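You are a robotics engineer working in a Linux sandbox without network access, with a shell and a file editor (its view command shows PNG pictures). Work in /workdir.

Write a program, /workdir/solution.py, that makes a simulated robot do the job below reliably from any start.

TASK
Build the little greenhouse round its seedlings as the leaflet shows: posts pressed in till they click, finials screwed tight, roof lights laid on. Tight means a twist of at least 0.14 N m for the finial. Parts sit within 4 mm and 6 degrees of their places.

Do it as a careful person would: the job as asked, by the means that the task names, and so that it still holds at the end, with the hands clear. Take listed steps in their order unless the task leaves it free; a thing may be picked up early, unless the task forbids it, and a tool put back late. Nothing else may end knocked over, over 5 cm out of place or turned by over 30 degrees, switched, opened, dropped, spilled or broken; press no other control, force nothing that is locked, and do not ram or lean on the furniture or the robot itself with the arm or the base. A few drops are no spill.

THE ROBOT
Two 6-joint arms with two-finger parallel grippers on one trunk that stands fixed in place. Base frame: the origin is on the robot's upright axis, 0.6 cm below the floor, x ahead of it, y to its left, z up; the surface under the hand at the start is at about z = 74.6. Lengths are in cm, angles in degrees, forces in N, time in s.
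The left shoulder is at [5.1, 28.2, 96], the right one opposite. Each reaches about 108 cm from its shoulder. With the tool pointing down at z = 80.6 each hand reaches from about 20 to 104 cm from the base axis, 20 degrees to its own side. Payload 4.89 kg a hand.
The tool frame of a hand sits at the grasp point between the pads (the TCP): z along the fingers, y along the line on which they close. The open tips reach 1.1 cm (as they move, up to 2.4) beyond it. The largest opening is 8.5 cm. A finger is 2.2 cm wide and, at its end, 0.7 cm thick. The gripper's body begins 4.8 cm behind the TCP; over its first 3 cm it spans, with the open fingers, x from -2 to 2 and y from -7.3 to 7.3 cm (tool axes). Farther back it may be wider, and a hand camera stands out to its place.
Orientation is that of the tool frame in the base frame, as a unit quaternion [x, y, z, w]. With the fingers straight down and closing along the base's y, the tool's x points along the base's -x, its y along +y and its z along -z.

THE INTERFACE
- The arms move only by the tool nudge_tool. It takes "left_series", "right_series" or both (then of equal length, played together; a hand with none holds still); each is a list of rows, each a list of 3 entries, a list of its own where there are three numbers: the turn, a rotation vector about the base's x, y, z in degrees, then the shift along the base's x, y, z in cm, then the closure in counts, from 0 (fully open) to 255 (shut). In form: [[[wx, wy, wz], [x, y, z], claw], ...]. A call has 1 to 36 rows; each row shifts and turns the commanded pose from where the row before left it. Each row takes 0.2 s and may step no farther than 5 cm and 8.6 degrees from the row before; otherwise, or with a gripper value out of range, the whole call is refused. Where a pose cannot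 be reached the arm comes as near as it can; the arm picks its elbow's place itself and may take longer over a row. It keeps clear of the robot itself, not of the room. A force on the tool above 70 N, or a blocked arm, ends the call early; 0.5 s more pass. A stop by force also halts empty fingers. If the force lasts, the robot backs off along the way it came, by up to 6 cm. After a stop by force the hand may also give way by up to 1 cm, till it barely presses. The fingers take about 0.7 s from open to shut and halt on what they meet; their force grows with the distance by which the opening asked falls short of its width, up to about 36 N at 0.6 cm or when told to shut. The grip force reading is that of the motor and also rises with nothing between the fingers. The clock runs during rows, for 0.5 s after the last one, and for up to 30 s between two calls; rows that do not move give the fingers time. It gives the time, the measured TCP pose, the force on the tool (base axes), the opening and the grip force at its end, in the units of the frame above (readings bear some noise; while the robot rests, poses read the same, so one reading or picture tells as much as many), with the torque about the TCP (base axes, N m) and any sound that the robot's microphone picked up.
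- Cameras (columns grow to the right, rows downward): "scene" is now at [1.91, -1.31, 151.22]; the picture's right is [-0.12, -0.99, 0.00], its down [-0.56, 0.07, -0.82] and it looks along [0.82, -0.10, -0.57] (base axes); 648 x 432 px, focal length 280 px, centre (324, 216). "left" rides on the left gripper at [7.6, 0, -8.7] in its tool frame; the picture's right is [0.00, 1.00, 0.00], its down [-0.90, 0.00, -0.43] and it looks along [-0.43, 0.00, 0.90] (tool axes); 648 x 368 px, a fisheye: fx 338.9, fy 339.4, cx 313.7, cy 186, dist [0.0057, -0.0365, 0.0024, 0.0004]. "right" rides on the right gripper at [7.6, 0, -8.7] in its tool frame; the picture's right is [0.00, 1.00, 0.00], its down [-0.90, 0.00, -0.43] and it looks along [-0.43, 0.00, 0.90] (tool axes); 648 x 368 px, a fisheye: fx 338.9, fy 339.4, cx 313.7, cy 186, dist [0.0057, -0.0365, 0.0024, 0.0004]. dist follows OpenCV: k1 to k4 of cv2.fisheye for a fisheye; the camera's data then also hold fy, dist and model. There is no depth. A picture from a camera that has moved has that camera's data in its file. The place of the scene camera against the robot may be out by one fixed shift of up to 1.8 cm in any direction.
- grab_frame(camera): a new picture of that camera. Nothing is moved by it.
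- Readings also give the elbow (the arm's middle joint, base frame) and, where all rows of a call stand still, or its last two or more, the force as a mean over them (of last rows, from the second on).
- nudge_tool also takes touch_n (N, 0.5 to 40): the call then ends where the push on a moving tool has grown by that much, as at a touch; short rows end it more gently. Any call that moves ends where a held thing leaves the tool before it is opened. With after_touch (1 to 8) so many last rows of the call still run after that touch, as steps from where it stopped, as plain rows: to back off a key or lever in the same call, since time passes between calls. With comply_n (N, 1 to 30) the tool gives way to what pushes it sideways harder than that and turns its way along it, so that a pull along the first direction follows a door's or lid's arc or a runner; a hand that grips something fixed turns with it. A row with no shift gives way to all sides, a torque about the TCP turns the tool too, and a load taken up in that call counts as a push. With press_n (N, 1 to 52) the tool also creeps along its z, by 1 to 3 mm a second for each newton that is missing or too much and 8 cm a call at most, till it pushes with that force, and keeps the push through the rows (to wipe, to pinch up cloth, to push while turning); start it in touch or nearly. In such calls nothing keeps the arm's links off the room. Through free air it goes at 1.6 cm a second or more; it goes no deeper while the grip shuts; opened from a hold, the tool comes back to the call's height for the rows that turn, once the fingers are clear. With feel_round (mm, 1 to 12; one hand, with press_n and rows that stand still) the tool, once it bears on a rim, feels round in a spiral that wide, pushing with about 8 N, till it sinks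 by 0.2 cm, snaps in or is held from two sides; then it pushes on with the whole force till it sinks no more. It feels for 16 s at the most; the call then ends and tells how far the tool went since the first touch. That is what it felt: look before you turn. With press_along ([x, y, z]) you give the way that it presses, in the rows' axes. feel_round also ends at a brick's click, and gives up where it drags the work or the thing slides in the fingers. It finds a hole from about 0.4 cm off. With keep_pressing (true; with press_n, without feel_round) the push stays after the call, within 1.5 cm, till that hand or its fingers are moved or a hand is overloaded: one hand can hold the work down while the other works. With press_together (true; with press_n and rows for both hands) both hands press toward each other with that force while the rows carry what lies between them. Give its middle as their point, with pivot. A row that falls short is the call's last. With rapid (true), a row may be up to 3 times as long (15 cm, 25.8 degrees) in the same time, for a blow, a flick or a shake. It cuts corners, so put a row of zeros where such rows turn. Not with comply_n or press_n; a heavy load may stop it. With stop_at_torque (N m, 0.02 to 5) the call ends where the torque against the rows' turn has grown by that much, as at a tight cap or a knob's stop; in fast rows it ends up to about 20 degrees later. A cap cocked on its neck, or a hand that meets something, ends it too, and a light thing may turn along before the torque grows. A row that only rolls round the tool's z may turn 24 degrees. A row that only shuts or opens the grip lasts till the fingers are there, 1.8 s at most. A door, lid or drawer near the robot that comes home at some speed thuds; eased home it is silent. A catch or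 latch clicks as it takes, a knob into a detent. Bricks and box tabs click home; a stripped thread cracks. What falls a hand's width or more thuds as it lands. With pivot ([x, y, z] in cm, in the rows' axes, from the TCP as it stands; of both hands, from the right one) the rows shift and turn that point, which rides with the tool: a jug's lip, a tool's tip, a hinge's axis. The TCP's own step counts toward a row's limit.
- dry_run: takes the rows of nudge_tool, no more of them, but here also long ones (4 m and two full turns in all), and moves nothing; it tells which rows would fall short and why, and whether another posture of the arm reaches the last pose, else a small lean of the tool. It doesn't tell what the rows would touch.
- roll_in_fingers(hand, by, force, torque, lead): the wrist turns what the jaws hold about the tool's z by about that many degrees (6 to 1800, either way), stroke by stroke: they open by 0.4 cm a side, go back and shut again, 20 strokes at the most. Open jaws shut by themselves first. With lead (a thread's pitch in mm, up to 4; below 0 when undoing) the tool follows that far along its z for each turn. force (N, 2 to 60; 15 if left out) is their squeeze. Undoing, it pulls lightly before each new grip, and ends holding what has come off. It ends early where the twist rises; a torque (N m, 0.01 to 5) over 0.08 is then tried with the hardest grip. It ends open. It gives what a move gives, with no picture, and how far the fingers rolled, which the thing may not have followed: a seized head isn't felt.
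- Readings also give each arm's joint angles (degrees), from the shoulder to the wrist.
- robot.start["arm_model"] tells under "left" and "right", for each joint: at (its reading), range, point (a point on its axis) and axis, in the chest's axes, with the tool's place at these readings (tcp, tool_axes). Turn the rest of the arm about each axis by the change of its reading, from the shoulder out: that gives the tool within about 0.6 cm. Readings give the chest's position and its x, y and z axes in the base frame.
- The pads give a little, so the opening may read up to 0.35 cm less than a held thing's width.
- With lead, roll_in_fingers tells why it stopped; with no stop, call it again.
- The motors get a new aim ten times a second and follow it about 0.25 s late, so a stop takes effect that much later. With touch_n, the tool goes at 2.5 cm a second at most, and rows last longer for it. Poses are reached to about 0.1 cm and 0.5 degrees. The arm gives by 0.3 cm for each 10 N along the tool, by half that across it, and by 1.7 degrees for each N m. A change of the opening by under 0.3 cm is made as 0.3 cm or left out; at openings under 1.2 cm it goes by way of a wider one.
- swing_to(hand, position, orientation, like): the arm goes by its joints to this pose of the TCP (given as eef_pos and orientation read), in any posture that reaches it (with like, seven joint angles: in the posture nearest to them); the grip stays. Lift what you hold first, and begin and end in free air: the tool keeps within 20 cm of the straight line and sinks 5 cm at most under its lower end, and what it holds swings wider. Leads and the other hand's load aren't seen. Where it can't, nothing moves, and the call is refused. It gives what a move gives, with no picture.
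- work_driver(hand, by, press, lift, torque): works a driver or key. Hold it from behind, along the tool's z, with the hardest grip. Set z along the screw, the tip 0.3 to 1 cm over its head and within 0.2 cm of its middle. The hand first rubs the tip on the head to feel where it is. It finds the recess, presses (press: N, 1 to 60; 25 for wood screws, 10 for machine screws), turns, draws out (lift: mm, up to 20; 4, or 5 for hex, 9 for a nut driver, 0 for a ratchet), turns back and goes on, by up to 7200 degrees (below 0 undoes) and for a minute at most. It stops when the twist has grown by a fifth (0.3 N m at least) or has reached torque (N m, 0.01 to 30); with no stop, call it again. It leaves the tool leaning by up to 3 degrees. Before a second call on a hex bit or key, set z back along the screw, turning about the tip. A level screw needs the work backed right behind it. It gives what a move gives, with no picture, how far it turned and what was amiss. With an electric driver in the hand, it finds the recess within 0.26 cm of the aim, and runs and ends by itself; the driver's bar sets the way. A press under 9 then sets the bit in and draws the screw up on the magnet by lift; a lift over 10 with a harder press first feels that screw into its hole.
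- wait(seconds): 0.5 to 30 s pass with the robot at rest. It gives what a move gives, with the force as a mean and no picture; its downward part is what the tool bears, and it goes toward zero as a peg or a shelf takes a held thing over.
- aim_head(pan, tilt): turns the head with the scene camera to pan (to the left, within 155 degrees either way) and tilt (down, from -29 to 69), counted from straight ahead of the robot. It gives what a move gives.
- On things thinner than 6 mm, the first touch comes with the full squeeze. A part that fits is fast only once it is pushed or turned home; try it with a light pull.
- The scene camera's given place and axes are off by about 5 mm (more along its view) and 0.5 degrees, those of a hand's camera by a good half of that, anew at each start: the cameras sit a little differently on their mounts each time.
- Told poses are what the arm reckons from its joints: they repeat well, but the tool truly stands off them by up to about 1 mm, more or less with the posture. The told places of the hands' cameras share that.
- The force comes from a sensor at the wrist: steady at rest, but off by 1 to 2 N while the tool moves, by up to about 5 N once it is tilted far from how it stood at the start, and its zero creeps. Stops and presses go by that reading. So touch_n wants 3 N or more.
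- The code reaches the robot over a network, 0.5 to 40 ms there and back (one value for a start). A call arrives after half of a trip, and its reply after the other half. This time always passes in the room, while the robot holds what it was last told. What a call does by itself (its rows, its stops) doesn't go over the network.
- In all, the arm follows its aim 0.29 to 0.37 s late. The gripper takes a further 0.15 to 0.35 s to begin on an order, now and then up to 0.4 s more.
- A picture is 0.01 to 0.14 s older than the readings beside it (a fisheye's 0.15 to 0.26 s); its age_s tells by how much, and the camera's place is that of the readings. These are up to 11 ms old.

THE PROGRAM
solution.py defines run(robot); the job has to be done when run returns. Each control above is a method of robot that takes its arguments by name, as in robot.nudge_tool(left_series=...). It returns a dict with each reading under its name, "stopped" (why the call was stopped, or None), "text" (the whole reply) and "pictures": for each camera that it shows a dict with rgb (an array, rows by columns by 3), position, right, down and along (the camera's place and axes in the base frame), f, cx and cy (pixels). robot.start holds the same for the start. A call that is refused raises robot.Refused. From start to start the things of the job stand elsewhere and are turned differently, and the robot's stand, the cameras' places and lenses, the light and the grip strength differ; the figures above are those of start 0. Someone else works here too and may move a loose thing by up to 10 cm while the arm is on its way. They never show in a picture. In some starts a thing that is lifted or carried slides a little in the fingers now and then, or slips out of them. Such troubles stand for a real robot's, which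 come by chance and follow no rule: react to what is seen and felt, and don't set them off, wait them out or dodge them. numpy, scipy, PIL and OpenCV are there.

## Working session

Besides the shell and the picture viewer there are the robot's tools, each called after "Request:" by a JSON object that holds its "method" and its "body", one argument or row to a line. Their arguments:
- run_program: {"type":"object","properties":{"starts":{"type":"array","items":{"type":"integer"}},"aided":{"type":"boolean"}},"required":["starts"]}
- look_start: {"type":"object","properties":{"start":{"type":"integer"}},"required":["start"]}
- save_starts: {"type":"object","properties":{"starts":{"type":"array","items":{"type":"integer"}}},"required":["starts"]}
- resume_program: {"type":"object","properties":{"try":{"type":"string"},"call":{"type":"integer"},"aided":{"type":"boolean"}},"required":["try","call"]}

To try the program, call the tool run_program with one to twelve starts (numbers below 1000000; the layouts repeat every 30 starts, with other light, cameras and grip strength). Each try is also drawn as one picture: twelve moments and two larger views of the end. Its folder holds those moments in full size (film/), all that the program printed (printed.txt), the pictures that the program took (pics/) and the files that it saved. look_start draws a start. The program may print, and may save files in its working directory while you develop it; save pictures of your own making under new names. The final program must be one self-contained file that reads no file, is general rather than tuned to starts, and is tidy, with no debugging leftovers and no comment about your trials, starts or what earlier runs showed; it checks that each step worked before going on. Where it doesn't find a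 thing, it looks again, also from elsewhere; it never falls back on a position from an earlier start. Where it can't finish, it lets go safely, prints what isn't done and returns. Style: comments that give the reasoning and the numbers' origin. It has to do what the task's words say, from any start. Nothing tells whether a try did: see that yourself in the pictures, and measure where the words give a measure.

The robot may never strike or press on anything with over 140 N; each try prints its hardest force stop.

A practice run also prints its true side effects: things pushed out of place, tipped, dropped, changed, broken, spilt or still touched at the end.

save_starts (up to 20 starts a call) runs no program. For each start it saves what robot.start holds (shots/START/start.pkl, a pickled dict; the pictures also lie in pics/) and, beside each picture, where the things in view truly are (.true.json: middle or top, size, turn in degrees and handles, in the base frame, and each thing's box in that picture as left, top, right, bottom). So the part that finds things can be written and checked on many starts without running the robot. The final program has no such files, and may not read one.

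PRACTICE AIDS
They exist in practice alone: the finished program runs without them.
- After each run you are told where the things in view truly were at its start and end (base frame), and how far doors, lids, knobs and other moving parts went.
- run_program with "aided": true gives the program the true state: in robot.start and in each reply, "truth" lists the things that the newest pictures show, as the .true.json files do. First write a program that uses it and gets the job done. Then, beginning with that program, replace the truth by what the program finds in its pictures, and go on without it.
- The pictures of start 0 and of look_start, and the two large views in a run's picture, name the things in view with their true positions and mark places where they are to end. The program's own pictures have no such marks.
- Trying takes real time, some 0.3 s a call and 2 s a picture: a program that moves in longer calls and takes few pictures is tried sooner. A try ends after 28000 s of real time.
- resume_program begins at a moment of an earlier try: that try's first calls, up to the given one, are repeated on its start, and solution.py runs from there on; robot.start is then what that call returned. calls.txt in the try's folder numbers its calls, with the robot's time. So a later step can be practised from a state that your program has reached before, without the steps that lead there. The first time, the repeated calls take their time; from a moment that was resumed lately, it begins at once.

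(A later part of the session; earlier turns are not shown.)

Request:
{"method": "run_program", "body": {
  "starts": [227,242,245,252,270,271,274,278,280,283,285,288],
  "aided": true
}}

```text
start 227: the program ran to its end; ended at 1310 s after 565 calls; force stops 0; side effects: none; picture: runs/028_start227/film.png
truly, at the start (base frame, cm): greenhouse plinth middle [86.5, -23.3, 74.2], turned -114.0 degrees; potted seedling middle [68.1, -50.7, 76.1], turned -26.0 degrees; potted seedling middle [70.3, -60.4, 76.1], turned -167.0 degrees; potted seedling middle [68.9, -42.8, 76.1], turned 100.0 degrees; potted seedling middle [59.9, -22.0, 76.1], turned -83.0 degrees; potted seedling middle [63.0, -62.0, 76.1], turned -36.0 degrees; long pane middle [99.1, 2.8, 78.5], turned -97.0 degrees; short pane middle [90.2, 3.8, 78.5], turned -97.0 degrees; long pane middle [94.7, 3.3, 78.5], turned -97.0 degrees; short pane middle [85.7, 4.4, 78.5], turned -97.0 degrees; gable middle [81.4, 20.8, 76.3], turned -91.0 degrees; roof light middle [81.2, -51.3, 74.4], turned -93.0 degrees; gable middle [71.0, -1.6, 76.3], turned -3.0 degrees; roof light middle [95.4, -60.4, 74.4], turned 62.0 degrees; ridge beam middle [65.1, -20.4, 73.5], turned -93.0 degrees; corner post middle [78.5, 14.1, 79.6], turned -98.0 degrees
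truly, at the end (base frame, cm): greenhouse plinth middle [78.7, -19.2, 74.2], turned -55.0 degrees; potted seedling middle [77.5, -12.6, 77.3], turned 84.0 degrees; potted seedling middle [84.4, -22.4, 77.3], turned -132.0 degrees; potted seedling middle [73.0, -15.8, 77.3], turned 120.0 degrees; potted seedling middle [79.9, -25.7, 77.3], turned -31.0 degrees; potted seedling middle [78.7, -19.2, 77.3], turned -2.0 degrees; long pane middle [73.6, -22.8, 80.3], turned 125.0 degrees; short pane middle [73.1, -11.2, 80.3], turned 35.0 degrees; long pane middle [83.8, -15.5, 80.3], turned 125.0 degrees; short pane middle [84.3, -27.2, 80.3], turned -145.0 degrees; gable middle [73.1, -11.2, 88.7], turned -55.0 degrees; roof light middle [74.7, -22.1, 88.9], turned -55.0 degrees; gable middle [84.4, -27.2, 88.7], turned -54.0 degrees; roof light middle [82.8, -16.3, 88.9], turned 125.0 degrees; ridge beam middle [78.7, -19.1, 90.7], turned 126.0 degrees; corner post middle [67.9, -14.8, 80.2], turned -145.0 degrees

start 242: the program ran to its end; ended at 1270 s after 578 calls; force stops 0; side effects: none; picture: runs/028_start242/film.png
truly, at the start (base frame, cm): greenhouse plinth middle [86.6, -6.2, 75.1], turned -1.0 degrees; potted seedling middle [63.8, -34.6, 77.0], turned -28.0 degrees; potted seedling middle [85.9, -22.4, 77.0], turned -89.0 degrees; potted seedling middle [72.0, -54.7, 77.0], turned 27.0 degrees; potted seedling middle [73.7, -33.2, 77.0], turned 96.0 degrees; potted seedling middle [66.4, -47.0, 77.0], turned 172.0 degrees; long pane middle [99.4, 16.8, 79.4], turned -105.0 degrees; short pane middle [90.8, 19.2, 79.4], turned -105.0 degrees; long pane middle [95.1, 18.0, 79.4], turned -105.0 degrees; short pane middle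 [86.4, 20.4, 79.4], turned -105.0 degrees; gable middle [68.1, 16.5, 77.2], turned -1.0 degrees; roof light middle [81.5, -37.7, 75.3], turned -94.0 degrees; gable middle [72.6, 21.1, 77.2], turned -6.0 degrees; roof light middle [99.9, -45.7, 75.3], turned -48.0 degrees; ridge beam middle [63.0, -6.5, 74.4], turned 90.0 degrees; corner post middle [79.3, 31.4, 80.5], turned -97.0 degrees
truly, at the end (base frame, cm): greenhouse plinth middle [70.8, -10.4, 75.1], turned 73.0 degrees; potted seedling middle [75.3, -5.5, 78.2], turned -15.0 degrees; potted seedling middle [66.4, -15.4, 78.2], turned -74.0 degrees; potted seedling middle [69.9, -3.9, 78.2], turned 25.0 degrees; potted seedling middle [71.7, -17.1, 78.2], turned 50.0 degrees; potted seedling middle [70.9, -10.4, 78.2], turned -159.0 degrees; long pane middle [64.8, -8.5, 81.2], turned 73.0 degrees; short pane middle [67.9, -19.8, 81.2], turned 163.0 degrees; long pane middle [76.8, -12.3, 81.2], turned 73.0 degrees; short pane middle [73.7, -1.1, 81.2], turned 163.0 degrees; gable middle [73.7, -1.1, 89.6], turned 73.0 degrees; roof light middle [75.6, -11.9, 89.8], turned -107.0 degrees; gable middle [68.0, -19.8, 89.6], turned 73.0 degrees; roof light middle [66.1, -8.9, 89.8], turned 73.0 degrees; ridge beam middle [70.9, -10.4, 91.6], turned 73.0 degrees; corner post middle [79.7, -2.9, 81.1], turned 163.0 degrees

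start 245: the program ran to its end; ended at 1149 s after 524 calls; force stops 0; side effects: none; picture: runs/028_start245/film.png
truly, at the start (base frame, cm): greenhouse plinth middle [78.4, -4.2, 74.3], turned -85.0 degrees; potted seedling middle [101.0, -37.9, 76.2], turned -168.0 degrees; potted seedling middle [94.6, -50.1, 76.2], turned 172.0 degrees; potted seedling middle [74.4, -32.7, 76.2], turned 115.0 degrees; potted seedling middle [74.2, -50.2, 76.2], turned -32.0 degrees; potted seedling middle [66.0, -22.6, 76.2], turned -147.0 degrees; long pane middle [94.7, 24.0, 78.6], turned -89.0 degrees; short pane middle [85.7, 23.9, 78.6], turned -89.0 degrees; long pane middle [90.2, 23.9, 78.6], turned -89.0 degrees; short pane middle [81.2, 23.8, 78.6], turned -89.0 degrees; gable middle [58.2, 33.4, 76.4], turned 8.0 degrees; roof light middle [87.6, -35.2, 74.5], turned -86.0 degrees; gable middle [66.6, 17.5, 76.4], turned -170.0 degrees; roof light middle [98.5, -17.0, 74.5], turned 91.0 degrees; ridge beam middle [63.9, -6.3, 73.6], turned -84.0 degrees; corner post middle [71.8, 33.7, 79.7], turned -85.0 degrees
truly, at the end (base frame, cm): greenhouse plinth middle [74.4, -2.5, 74.3], turned -130.0 degrees; potted seedling middle [76.2, 3.8, 77.4], turned 141.0 degrees; potted seedling middle [80.4, 0.3, 77.4], turned -150.0 degrees; potted seedling middle [72.7, -8.9, 77.4], turned 165.0 degrees; potted seedling middle [74.4, -2.5, 77.4], turned 4.0 degrees; potted seedling middle [68.3, -5.4, 77.4], turned -157.0 degrees; long pane middle [69.5, 1.5, 80.4], turned 50.0 degrees; short pane middle [68.1, -10.1, 80.4], turned -40.0 degrees; long pane middle [79.1, -6.6, 80.4], turned 50.0 degrees; short pane middle [80.7, 5.0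, 80.4], turned -40.0 degrees; gable middle [68.1, -10.0, 88.8], turned 50.0 degrees; roof light middle [78.1, -5.8, 89.0], turned -130.0 degrees; gable middle [80.6, 5.0, 88.8], turned -130.0 degrees; roof light middle [70.5, 0.6, 89.0], turned -130.0 degrees; ridge beam middle [74.3, -2.6, 90.8], turned 50.0 degrees; corner post middle [63.2, -6.0, 80.3], turned -131.0 degrees

start 252: the program ran to its end; ended at 738 s after 435 calls; force stops 0; side effects: none; picture: runs/028_start252/film.png
truly, at the start (base frame, cm): greenhouse plinth middle [82.0, 2.1, 75.0], turned -175.0 degrees; potted seedling middle [71.8, -25.6, 76.9], turned 34.0 degrees; potted seedling middle [93.5, -17.2, 76.9], turned -71.0 degrees; potted seedling middle [69.6, -50.0, 76.9], turned 75.0 degrees; potted seedling middle [80.8, -11.7, 76.9], turned 52.0 degrees; potted seedling middle [64.4, -23.6, 76.9], turned -10.0 degrees; long pane middle [96.8, 22.1, 79.4], turned -97.0 degrees; short pane middle [87.9, 23.2, 79.4], turned -97.0 degrees; long pane middle [92.4, 22.7, 79.4], turned -97.0 degrees; short pane middle [83.4, 23.8, 79.4], turned -97.0 degrees; gable middle [64.6, 14.9, 77.1], turned 4.0 degrees; roof light middle [83.8, -33.4, 75.2], turned -96.0 degrees; gable middle [69.1, 23.0, 77.1], turned 11.0 degrees; roof light middle [96.3, -33.3, 75.2], turned -99.0 degrees; ridge beam middle [66.7, -7.0, 74.3], turned -86.0 degrees; corner post middle [75.5, 34.9, 80.4], turned -88.0 degrees
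truly, at the end (base frame, cm): greenhouse plinth middle [72.1, 2.0, 75.0], turned -175.0 degrees; potted seedling middle [66.5, -1.4, 78.1], turned 54.0 degrees; potted seedling middle [77.8, 5.3, 78.1], turned -6.0 degrees; potted seedling middle [78.3, -0.4, 78.1], turned 88.0 degrees; potted seedling middle [66.0, 4.2, 78.1], turned -20.0 degrees; potted seedling middle [72.2, 1.9, 78.1], turned 10.0 degrees; long pane middle [92.6, 22.5, 77.7], turned -81.0 degrees; short pane middle [87.7, 22.0, 79.4], turned -81.0 degrees; long pane middle [72.6, -4.3, 81.2], turned 5.0 degrees; short pane middle [83.6, 21.0, 79.4], turned -81.0 degrees; gable middle [61.0, 23.6, 77.1], turned 4.0 degrees; roof light middle [83.8, -33.4, 75.2], turned -96.0 degrees; gable middle [69.1, 23.0, 77.1], turned 11.0 degrees; roof light middle [96.3, -33.3, 75.2], turned -99.0 degrees; ridge beam middle [87.8, -54.9, 74.3], turned 154.0 degrees; corner post middle [62.9, -5.2, 81.0], turned -175.0 degrees

start 270: the program ran to its end; ended at 1251 s after 567 calls; force stops 0; side effects: none; picture: runs/028_start270/film.png
truly, at the start (base frame, cm): greenhouse plinth middle [82.2, -7.6, 74.4], turned -176.0 degrees; potted seedling middle [64.5, -14.6, 76.3], turned -169.0 degrees; potted seedling middle [71.3, -30.1, 76.3], turned 173.0 degrees; potted seedling middle [69.9, -44.1, 76.3], turned 88.0 degrees; potted seedling middle [62.9, -32.9, 76.3], turned -105.0 degrees; potted seedling middle [62.9, -41.1, 76.3], turned -147.0 degrees; long pane middle [97.9, 24.9, 78.8], turned -90.0 degrees; short pane middle [88.9, 25.0, 78.8], turned -90.0 degrees; long pane middle [93.4, 24.9, 78.8], turned -90.0 degrees; short pane middle [84.4, 25.0, 78.8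], turned -90.0 degrees; gable middle [92.0, 44.0, 76.5], turned -122.0 degrees; roof light middle [80.8, -30.9, 74.6], turned 86.0 degrees; gable middle [64.6, 28.0, 76.5], turned 150.0 degrees; roof light middle [98.3, -32.9, 74.6], turned 177.0 degrees; ridge beam middle [66.1, 5.2, 73.7], turned -97.0 degrees; corner post middle [73.7, 30.5, 79.8], turned -85.0 degrees
truly, at the end (base frame, cm): greenhouse plinth middle [74.2, -7.9, 74.4], turned -161.0 degrees; potted seedling middle [69.4, -12.5, 77.5], turned -167.0 degrees; potted seedling middle [67.7, -7.2, 77.5], turned 130.0 degrees; potted seedling middle [79.0, -3.3, 77.5], turned -24.0 degrees; potted seedling middle [80.8, -8.6, 77.5], turned -84.0 degrees; long pane middle [72.2, -1.9, 80.6], turned 19.0 degrees; short pane middle [64.9, -11.0, 80.6], turned -71.0 degrees; long pane middle [76.3, -13.8, 80.6], turned 19.0 degrees; short pane middle [83.5, -4.7, 80.6], turned -72.0 degrees; gable middle [83.5, -4.7, 88.9], turned -162.0 degrees; roof light middle [75.9, -12.5, 89.1], turned 19.0 degrees; gable middle [65.0, -11.0, 88.9], turned 19.0 degrees; roof light middle [72.8, -3.1, 89.1], turned -161.0 degrees; ridge beam middle [74.2, -7.9, 90.9], turned 19.0 degrees; corner post middle [62.9, -5.0, 80.4], turned -162.0 degrees; corner post middle [66.9, -17.0, 80.4], turned -71.0 degrees

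start 271: the program ran to its end; ended at 1189 s after 531 calls; force stops 0; side effects: none; picture: runs/028_start271/film.png
truly, at the start (base frame, cm): greenhouse plinth middle [81.3, 4.5, 74.3], turned 79.0 degrees; potted seedling middle [74.7, -31.5, 76.2], turned 81.0 degrees; potted seedling middle [107.3, -26.4, 76.2], turned 137.0 degrees; potted seedling middle [66.3, -29.9, 76.2], turned -126.0 degrees; potted seedling middle [69.4, -21.8, 76.2], turned -159.0 degrees; potted seedling middle [78.9, -40.1, 76.2], turned 88.0 degrees; long pane middle [97.6, 33.7, 78.6], turned -84.0 degrees; short pane middle [88.6, 32.7, 78.6], turned -84.0 degrees; long pane middle [93.1, 33.2, 78.6], turned -84.0 degrees; short pane middle [84.2, 32.2, 78.6], turned -84.0 degrees; gable middle [89.1, 46.1, 76.4], turned -82.0 degrees; roof light middle [85.8, -27.7, 74.5], turned -88.0 degrees; gable middle [61.9, 9.2, 76.4], turned 10.0 degrees; roof light middle [94.5, -24.2, 74.5], turned -90.0 degrees; ridge beam middle [66.9, 0.2, 73.6], turned -88.0 degrees; corner post middle [74.1, 36.9, 79.7], turned -90.0 degrees
truly, at the end (base frame, cm): greenhouse plinth middle [79.3, 6.3, 74.3], turned 93.0 degrees; potted seedling middle [76.9, 0.1, 77.4], turned 99.0 degrees; potted seedling middle [76.3, 12.1, 77.4], turned 125.0 degrees; potted seedling middle [82.5, 0.5, 77.4], turned -153.0 degrees; potted seedling middle [79.3, 6.3, 77.4], turned -141.0 degrees; potted seedling middle [81.7, 12.5, 77.4], turned 136.0 degrees; long pane middle [73.0, 6.0, 80.4], turned -87.0 degrees; short pane middle [79.8, -3.4, 80.4], turned 3.0 degrees; long pane middle [85.6, 6.7, 80.4], turned -87.0 degrees; short pane middle [78.7, 16.1, 80.4], turned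 3.0 degrees; gable middle [79.8, -3.4, 88.8], turned -87.0 degrees; roof light middle [74.3, 6.1, 88.9], turned -87.0 degrees; gable middle [78.7, 16.1, 88.8], turned 92.0 degrees; roof light middle [84.2, 6.7, 88.9], turned -87.0 degrees; ridge beam middle [79.3, 6.4, 90.7], turned -87.0 degrees; corner post middle [73.6, -3.8, 80.3], turned -177.0 degrees

start 274: the program ran to its end; ended at 1250 s after 580 calls; force stops 0; side effects: none; picture: runs/028_start274/film.png
truly, at the start (base frame, cm): greenhouse plinth middle [86.2, -0.2, 76.2], turned -40.0 degrees; potted seedling middle [70.4, -45.4, 78.1], turned -116.0 degrees; potted seedling middle [76.0, -37.1, 78.1], turned 102.0 degrees; potted seedling middle [79.0, -22.8, 78.1], turned -102.0 degrees; potted seedling middle [67.5, -36.6, 78.1], turned -14.0 degrees; potted seedling middle [70.1, -22.0, 78.1], turned 114.0 degrees; long pane middle [97.1, 26.4, 80.5], turned -92.0 degrees; short pane middle [88.1, 26.7, 80.5], turned -92.0 degrees; long pane middle [92.6, 26.5, 80.5], turned -92.0 degrees; short pane middle [83.6, 26.9, 80.5], turned -92.0 degrees; gable middle [69.4, 42.6, 78.3], turned 86.0 degrees; roof light middle [88.3, -31.1, 76.4], turned -89.0 degrees; gable middle [65.8, 25.4, 78.3], turned -30.0 degrees; roof light middle [103.8, -27.2, 76.4], turned -90.0 degrees; ridge beam middle [68.1, -5.2, 75.5], turned -90.0 degrees; corner post middle [77.1, 32.8, 81.6], turned -87.0 degrees
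truly, at the end (base frame, cm): greenhouse plinth middle [74.3, -0.8, 76.2], turned -70.0 degrees; potted seedling middle [74.4, -0.7, 79.3], turned -81.0 degrees; potted seedling middle [79.1, -5.4, 79.3], turned 92.0 degrees; potted seedling middle [69.6, 3.9, 79.3], turned 124.0 degrees; potted seedling middle [73.8, -7.4, 79.3], turned 37.0 degrees; potted seedling middle [75.0, 5.8, 79.3], turned 131.0 degrees; long pane middle [68.4, -2.9, 82.3], turned -70.0 degrees; short pane middle [70.9, 8.5, 82.3], turned 20.0 degrees; long pane middle [80.2, 1.4, 82.3], turned -70.0 degrees; short pane middle [77.7, -10.0, 82.3], turned 20.0 degrees; gable middle [71.0, 8.4, 90.7], turned 110.0 degrees; roof light middle [79.0, 0.9, 90.8], turned -70.0 degrees; gable middle [77.7, -10.0, 90.7], turned -70.0 degrees; roof light middle [69.7, -2.5, 90.8], turned 110.0 degrees; ridge beam middle [74.3, -0.8, 92.6], turned -70.0 degrees; corner post middle [65.1, 6.3, 82.2], turned -70.0 degrees

start 278: the program ran to its end; ended at 1193 s after 535 calls; force stops 0; side effects: none; picture: runs/028_start278/film.png
truly, at the start (base frame, cm): greenhouse plinth middle [87.1, -5.8, 76.1], turned 79.0 degrees; potted seedling middle [75.3, -34.9, 78.0], turned -139.0 degrees; potted seedling middle [79.2, -25.5, 78.0], turned -68.0 degrees; potted seedling middle [77.1, -48.7, 78.0], turned 27.0 degrees; potted seedling middle [70.6, -18.0, 78.0], turned -61.0 degrees; potted seedling middle [68.1, -38.6, 78.0], turned 88.0 degrees; long pane middle [98.5, 33.0, 80.4], turned -73.0 degrees; short pane middle [89.9, 30.4, 80.4], turned -73.0 degrees; long pane middle [94.2, 31.7, 80.4], turned -73.0 degrees; short pane middle [85.6, 29.1, 80.4], turned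 -73.0 degrees; gable middle [62.0, 27.9, 78.2], turned -178.0 degrees; roof light middle [89.6, -34.8, 76.3], turned -94.0 degrees; gable middle [70.7, 19.0, 78.2], turned 7.0 degrees; roof light middle [111.1, -33.5, 76.3], turned -121.0 degrees; ridge beam middle [66.2, 6.0, 75.4], turned -79.0 degrees; corner post middle [74.6, 35.2, 81.5], turned -85.0 degrees
truly, at the end (base frame, cm): greenhouse plinth middle [81.8, 4.3, 76.1], turned 94.0 degrees; potted seedling middle [84.1, 10.4, 79.2], turned -106.0 degrees; potted seedling middle [79.4, -1.9, 79.2], turned -51.0 degrees; potted seedling middle [85.0, -1.5, 79.2], turned 17.0 degrees; potted seedling middle [81.8, 4.3, 79.2], turned -44.0 degrees; potted seedling middle [78.6, 10.2, 79.2], turned 92.0 degrees; long pane middle [75.5, 3.9, 82.2], turned -86.0 degrees; short pane middle [81.1, 14.1, 82.2], turned 4.0 degrees; long pane middle [88.1, 4.8, 82.2], turned -86.0 degrees; short pane middle [82.5, -5.4, 82.2], turned 4.0 degrees; gable middle [81.0, 14.1, 90.6], turned -86.0 degrees; roof light middle [86.7, 4.5, 90.8], turned -86.0 degrees; gable middle [82.5, -5.5, 90.6], turned -86.0 degrees; roof light middle [76.8, 4.0, 90.8], turned -86.0 degrees; ridge beam middle [81.7, 4.4, 92.6], turned 94.0 degrees; corner post middle [74.8, 13.7, 82.1], turned -86.0 degrees

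start 280: the program ran to its end; ended at 1238 s after 717 calls; force stops 0; side effects: none; picture: runs/028_start280/film.png
truly, at the start (base frame, cm): greenhouse plinth middle [80.3, -13.9, 75.8], turned -98.0 degrees; potted seedling middle [63.8, -34.6, 77.7], turned -177.0 degrees; potted seedling middle [95.1, -13.0, 77.7], turned -81.0 degrees; potted seedling middle [73.0, -60.9, 77.7], turned 58.0 degrees; potted seedling middle [72.3, -39.9, 77.7], turned 107.0 degrees; potted seedling middle [67.6, -51.3, 77.7], turned 117.0 degrees; long pane middle [99.0, 6.9, 80.1], turned -98.0 degrees; short pane middle [90.1, 8.2, 80.1], turned -98.0 degrees; long pane middle [94.5, 7.6, 80.1], turned -98.0 degrees; short pane middle [85.6, 8.8, 80.1], turned -98.0 degrees; gable middle [64.4, 6.3, 77.9], turned 22.0 degrees; roof light middle [82.0, -45.0, 76.0], turned -93.0 degrees; gable middle [72.8, 12.2, 77.9], turned -2.0 degrees; roof light middle [94.4, -47.9, 76.0], turned -98.0 degrees; ridge beam middle [62.8, -18.5, 75.1], turned -100.0 degrees; corner post middle [78.6, 23.4, 81.2], turned -91.0 degrees
truly, at the end (base frame, cm): greenhouse plinth middle [70.9, -12.0, 75.8], turned -97.0 degrees; potted seedling middle [67.5, -17.7, 78.9], turned -168.0 degrees; potted seedling middle [68.8, -5.7, 78.9], turned 47.0 degrees; potted seedling middle [71.0, -12.1, 78.9], turned 95.0 degrees; potted seedling middle [73.1, -18.4, 78.9], turned 86.0 degrees; potted seedling middle [74.4, -6.4, 78.9], turned 156.0 degrees; long pane middle [64.7, -11.3, 81.9], turned -97.0 degrees; short pane middle [69.8, -21.7, 81.9], turned -7.0 degrees; long pane middle [77.2, -12.7, 81.9], turned -97.0 degrees; short pane middle [72.0, -2.3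, 81.9], turned 173.0 degrees; gable middle [71.1, -7.8, 85.4], turned -101.0 degrees; roof light middle [82.0, -45.0, 76.0], turned -93.0 degrees; gable middle [76.1, -32.5, 76.9], turned 39.0 degrees; roof light middle [94.4, -47.9, 76.0], turned -98.0 degrees; ridge beam middle [71.4, -26.8, 83.3], turned -67.0 degrees; corner post middle [65.8, -1.6, 81.8], turned -96.0 degrees

start 283: the program ran to its end; ended at 1373 s after 621 calls; force stops 0; side effects: none; picture: runs/028_start283/film.png
truly, at the start (base frame, cm): greenhouse plinth middle [82.8, -14.1, 74.3], turned -4.0 degrees; potted seedling middle [80.6, -33.3, 76.2], turned 127.0 degrees; potted seedling middle [66.0, -35.6, 76.2], turned -40.0 degrees; potted seedling middle [69.8, -53.0, 76.2], turned -9.0 degrees; potted seedling middle [58.3, -38.0, 76.2], turned 12.0 degrees; potted seedling middle [66.1, -44.7, 76.2], turned 132.0 degrees; long pane middle [98.7, 12.0, 78.6], turned -91.0 degrees; short pane middle [89.7, 12.2, 78.6], turned -91.0 degrees; long pane middle [94.2, 12.1, 78.6], turned -91.0 degrees; short pane middle [85.2, 12.3, 78.6], turned -91.0 degrees; gable middle [73.0, 13.9, 76.3], turned 171.0 degrees; roof light middle [77.8, -48.8, 74.5], turned 83.0 degrees; gable middle [87.1, 28.0, 76.3], turned 94.0 degrees; roof light middle [95.1, -49.6, 74.5], turned 27.0 degrees; ridge beam middle [61.4, -13.5, 73.6], turned -100.0 degrees; corner post middle [78.4, 15.7, 79.7], turned -95.0 degrees
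truly, at the end (base frame, cm): greenhouse plinth middle [78.7, -16.2, 74.3], turned -19.0 degrees; potted seedling middle [78.7, -16.3, 77.4], turned 138.0 degrees; potted seedling middle [74.0, -11.6, 77.4], turned -59.0 degrees; potted seedling middle [83.5, -20.9, 77.4], turned -73.0 degrees; potted seedling middle [85.3, -15.4, 77.4], turned 38.0 degrees; potted seedling middle [72.1, -16.9, 77.4], turned 51.0 degrees; long pane middle [80.7, -10.3, 80.4], turned -19.0 degrees; short pane middle [69.4, -13.0, 80.4], turned -109.0 degrees; long pane middle [76.6, -22.1, 80.4], turned -19.0 degrees; short pane middle [88.0, -19.5, 80.4], turned -109.0 degrees; gable middle [88.0, -19.4, 88.8], turned 161.0 degrees; roof light middle [77.1, -20.9, 88.9], turned 161.0 degrees; gable middle [69.5, -12.9, 88.8], turned -20.0 degrees; roof light middle [80.4, -11.5, 88.9], turned 161.0 degrees; ridge beam middle [78.7, -16.2, 90.7], turned -19.0 degrees; corner post middle [71.5, -7.0, 80.3], turned -109.0 degrees

start 285: the program ran to its end; ended at 1257 s after 576 calls; force stops 0; side effects: none; picture: runs/028_start285/film.png
truly, at the start (base frame, cm): greenhouse plinth middle [87.0, -7.1, 75.6], turned -177.0 degrees; potted seedling middle [102.0, -49.2, 77.5], turned -2.0 degrees; potted seedling middle [75.0, -31.6, 77.5], turned -59.0 degrees; potted seedling middle [84.2, -55.8, 77.5], turned 101.0 degrees; potted seedling middle [78.2, -23.2, 77.5], turned 165.0 degrees; potted seedling middle [75.8, -52.8, 77.5], turned -65.0 degrees; long pane middle [96.1, 20.9, 79.9], turned -88.0 degrees; short pane middle [87.1, 20.5, 79.9], turned -88.0 degrees; long pane middle [91.6, 20.7, 79.9], turned -88.0 degrees; short pane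 middle [82.6, 20.3, 79.9], turned -88.0 degrees; gable middle [65.5, 15.0, 77.7], turned 3.0 degrees; roof light middle [85.2, -40.3, 75.8], turned -79.0 degrees; gable middle [70.1, 19.7, 77.7], turned 3.0 degrees; roof light middle [100.3, -31.4, 75.8], turned -82.0 degrees; ridge beam middle [64.4, -13.9, 74.9], turned -80.0 degrees; corner post middle [74.5, 25.6, 81.0], turned -84.0 degrees
truly, at the end (base frame, cm): greenhouse plinth middle [73.0, -5.6, 75.6], turned -176.0 degrees; potted seedling middle [78.9, -2.5, 78.7], turned 62.0 degrees; potted seedling middle [66.8, -3.3, 78.7], turned -113.0 degrees; potted seedling middle [79.2, -8.0, 78.7], turned 150.0 degrees; potted seedling middle [67.3, -8.8, 78.7], turned 167.0 degrees; potted seedling middle [73.1, -5.6, 78.7], turned -30.0 degrees; long pane middle [72.6, 0.6, 81.7], turned 3.0 degrees; short pane middle [82.8, -5.1, 81.7], turned -87.0 degrees; long pane middle [73.4, -12.0, 81.7], turned 4.0 degrees; short pane middle [63.3, -6.3, 81.7], turned -86.0 degrees; gable middle [82.8, -5.0, 90.1], turned 3.0 degrees; roof light middle [73.2, -10.6, 90.3], turned 4.0 degrees; gable middle [63.3, -6.3, 90.1], turned 4.0 degrees; roof light middle [72.7, -0.7, 90.3], turned 4.0 degrees; ridge beam middle [73.0, -5.6, 92.1], turned -176.0 degrees; corner post middle [62.8, 0.0, 81.6], turned -86.0 degrees

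start 288: the program ran to its end; ended at 819 s after 482 calls; force stops 0; side effects: none; picture: runs/028_start288/film.png
truly, at the start (base frame, cm): greenhouse plinth middle [81.7, -10.8, 74.5], turned -82.0 degrees; potted seedling middle [100.0, -33.4, 76.4], turned -70.0 degrees; potted seedling middle [96.8, -20.8, 76.4], turned 61.0 degrees; potted seedling middle [76.3, -29.8, 76.4], turned -93.0 degrees; potted seedling middle [76.9, -42.0, 76.4], turned -21.0 degrees; potted seedling middle [66.6, -33.0, 76.4], turned -70.0 degrees; long pane middle [98.4, 20.2, 78.8], turned -96.0 degrees; short pane middle [89.5, 21.1, 78.8], turned -96.0 degrees; long pane middle [93.9, 20.6, 78.8], turned -96.0 degrees; short pane middle [85.0, 21.5, 78.8], turned -96.0 degrees; gable middle [65.1, 17.7, 76.6], turned -12.0 degrees; roof light middle [85.0, -40.2, 74.7], turned -88.0 degrees; gable middle [71.0, 19.4, 76.6], turned 3.0 degrees; roof light middle [98.4, -54.1, 74.7], turned 92.0 degrees; ridge beam middle [67.8, -17.4, 73.8], turned -91.0 degrees; corner post middle [76.2, 23.2, 79.9], turned -85.0 degrees
truly, at the end (base frame, cm): greenhouse plinth middle [72.2, -8.7, 74.5], turned -83.0 degrees; potted seedling middle [68.7, -3.0, 77.6], turned 82.0 degrees; potted seedling middle [74.2, -2.4, 77.6], turned 83.0 degrees; potted seedling middle [72.3, -8.6, 77.6], turned -70.0 degrees; potted seedling middle [75.7, -14.4, 77.6], turned -31.0 degrees; potted seedling middle [70.2, -15.1, 77.6], turned -48.0 degrees; long pane middle [65.9, -9.5, 80.6], turned -83.0 degrees; short pane middle [71.0, 1.0, 80.6], turned 7.0 degrees; long pane middle [78.4, -7.8, 80.6], turned -83.0 degrees; short pane middle [73.4, -18.4,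 80.6], turned 8.0 degrees; gable middle [63.8, -40.3, 76.6], turned 118.0 degrees; roof light middle [85.0, -40.2, 74.7], turned -88.0 degrees; gable middle [71.0, -0.3, 88.9], turned -95.0 degrees; roof light middle [98.4, -54.1, 74.7], turned 92.0 degrees; ridge beam middle [73.4, -39.3, 77.0], turned -174.0 degrees; corner post middle [64.7, 0.2, 80.5], turned -83.0 degrees
```

```bash
cd /workdir && python dev/sum.py 028 2>&1 | cut -c1-220 | head -150; grep -a "UNDO TEST" runs/028_*/log.txt
```

```text
227 448:feel_round gable 0.58 | 2147T | 2162T | 564:BUILT
242 148:relook pot | 170:relook pot | 332:short pane is not where it was | 454:feel_round gable 0.89 | 2125T | 2155T | 577:BUILT
245 132:pot is not where it was | 167:relook pot | 363:relook short pane | 2150T | 2164T | 523:BUILT
252 375:long pane does not go in | 380:feel_round long pane 3.37 | 386:long pane is not where it was | 398:long pane cannot be brought within reach | 404:long pane cannot be brought within reach | 410:long pane cannot be
270 2152T | 2153T | 566:BUILT
271 2136T | 2151T | 530:BUILT
274 94:pot is not where it was | 2153T | 2162T | 579:BUILT
278 2160T | 2167T | 534:BUILT
280 90:relook pot | 437:feel_round gable 0.97 | 510:UNDO TEST | 516:plinth is not where it was | 548:a plinth is not seen | 572:a plinth is not seen | 596:a plinth is not seen | 620:a plinth is not seen | 644:a plinth is
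283 43:pot is not where it was | 379:short pane does not go in | 395:fingers have missed short pane | 2135T | 2179T | 620:BUILT
285 56:finial is not where it was | 2175T | 2165T | 575:BUILT
288 155:relook pot | 456:UNDO TEST | 462:plinth is not where it was | 464:stopped in row 15 (right hand): force on tool changed by as much as was asked; commanded pose now lies on row' | 466:stopped in row 2 (right hand)
pot        gauge 0.00..0.00..0.00 final -0.20..-0.00..0.18 []
post       gauge -0.22..-0.10..0.22 final 0.10..0.13..0.17 []
long pane  gauge -0.20..-0.04..0.10 final -0.05..0.04..3.37 []
short pane gauge -0.10..-0.01..0.08 final -0.06..0.03..4.61 []
gable      gauge -0.07..0.09..0.22 final -0.11..-0.00..0.13 []
beam       gauge -0.12..-0.02..0.10 final 0.06..0.10..0.17 []
finial     gauge -0.66..-0.20..-0.02 final 0.62..0.68..0.71 [('-0.66', '245', 446), ('-0.34', '274', 523), ('-0.60', '278', 445), ('-0.49', '283', 568), ('-0.51', '285', 521)]
roof light gauge 0.00..0.00..0.00 final -0.15..-0.02..0.07 []
runs/028_start280/log.txt:!! UNDO TEST
runs/028_start288/log.txt:!! UNDO TEST
```

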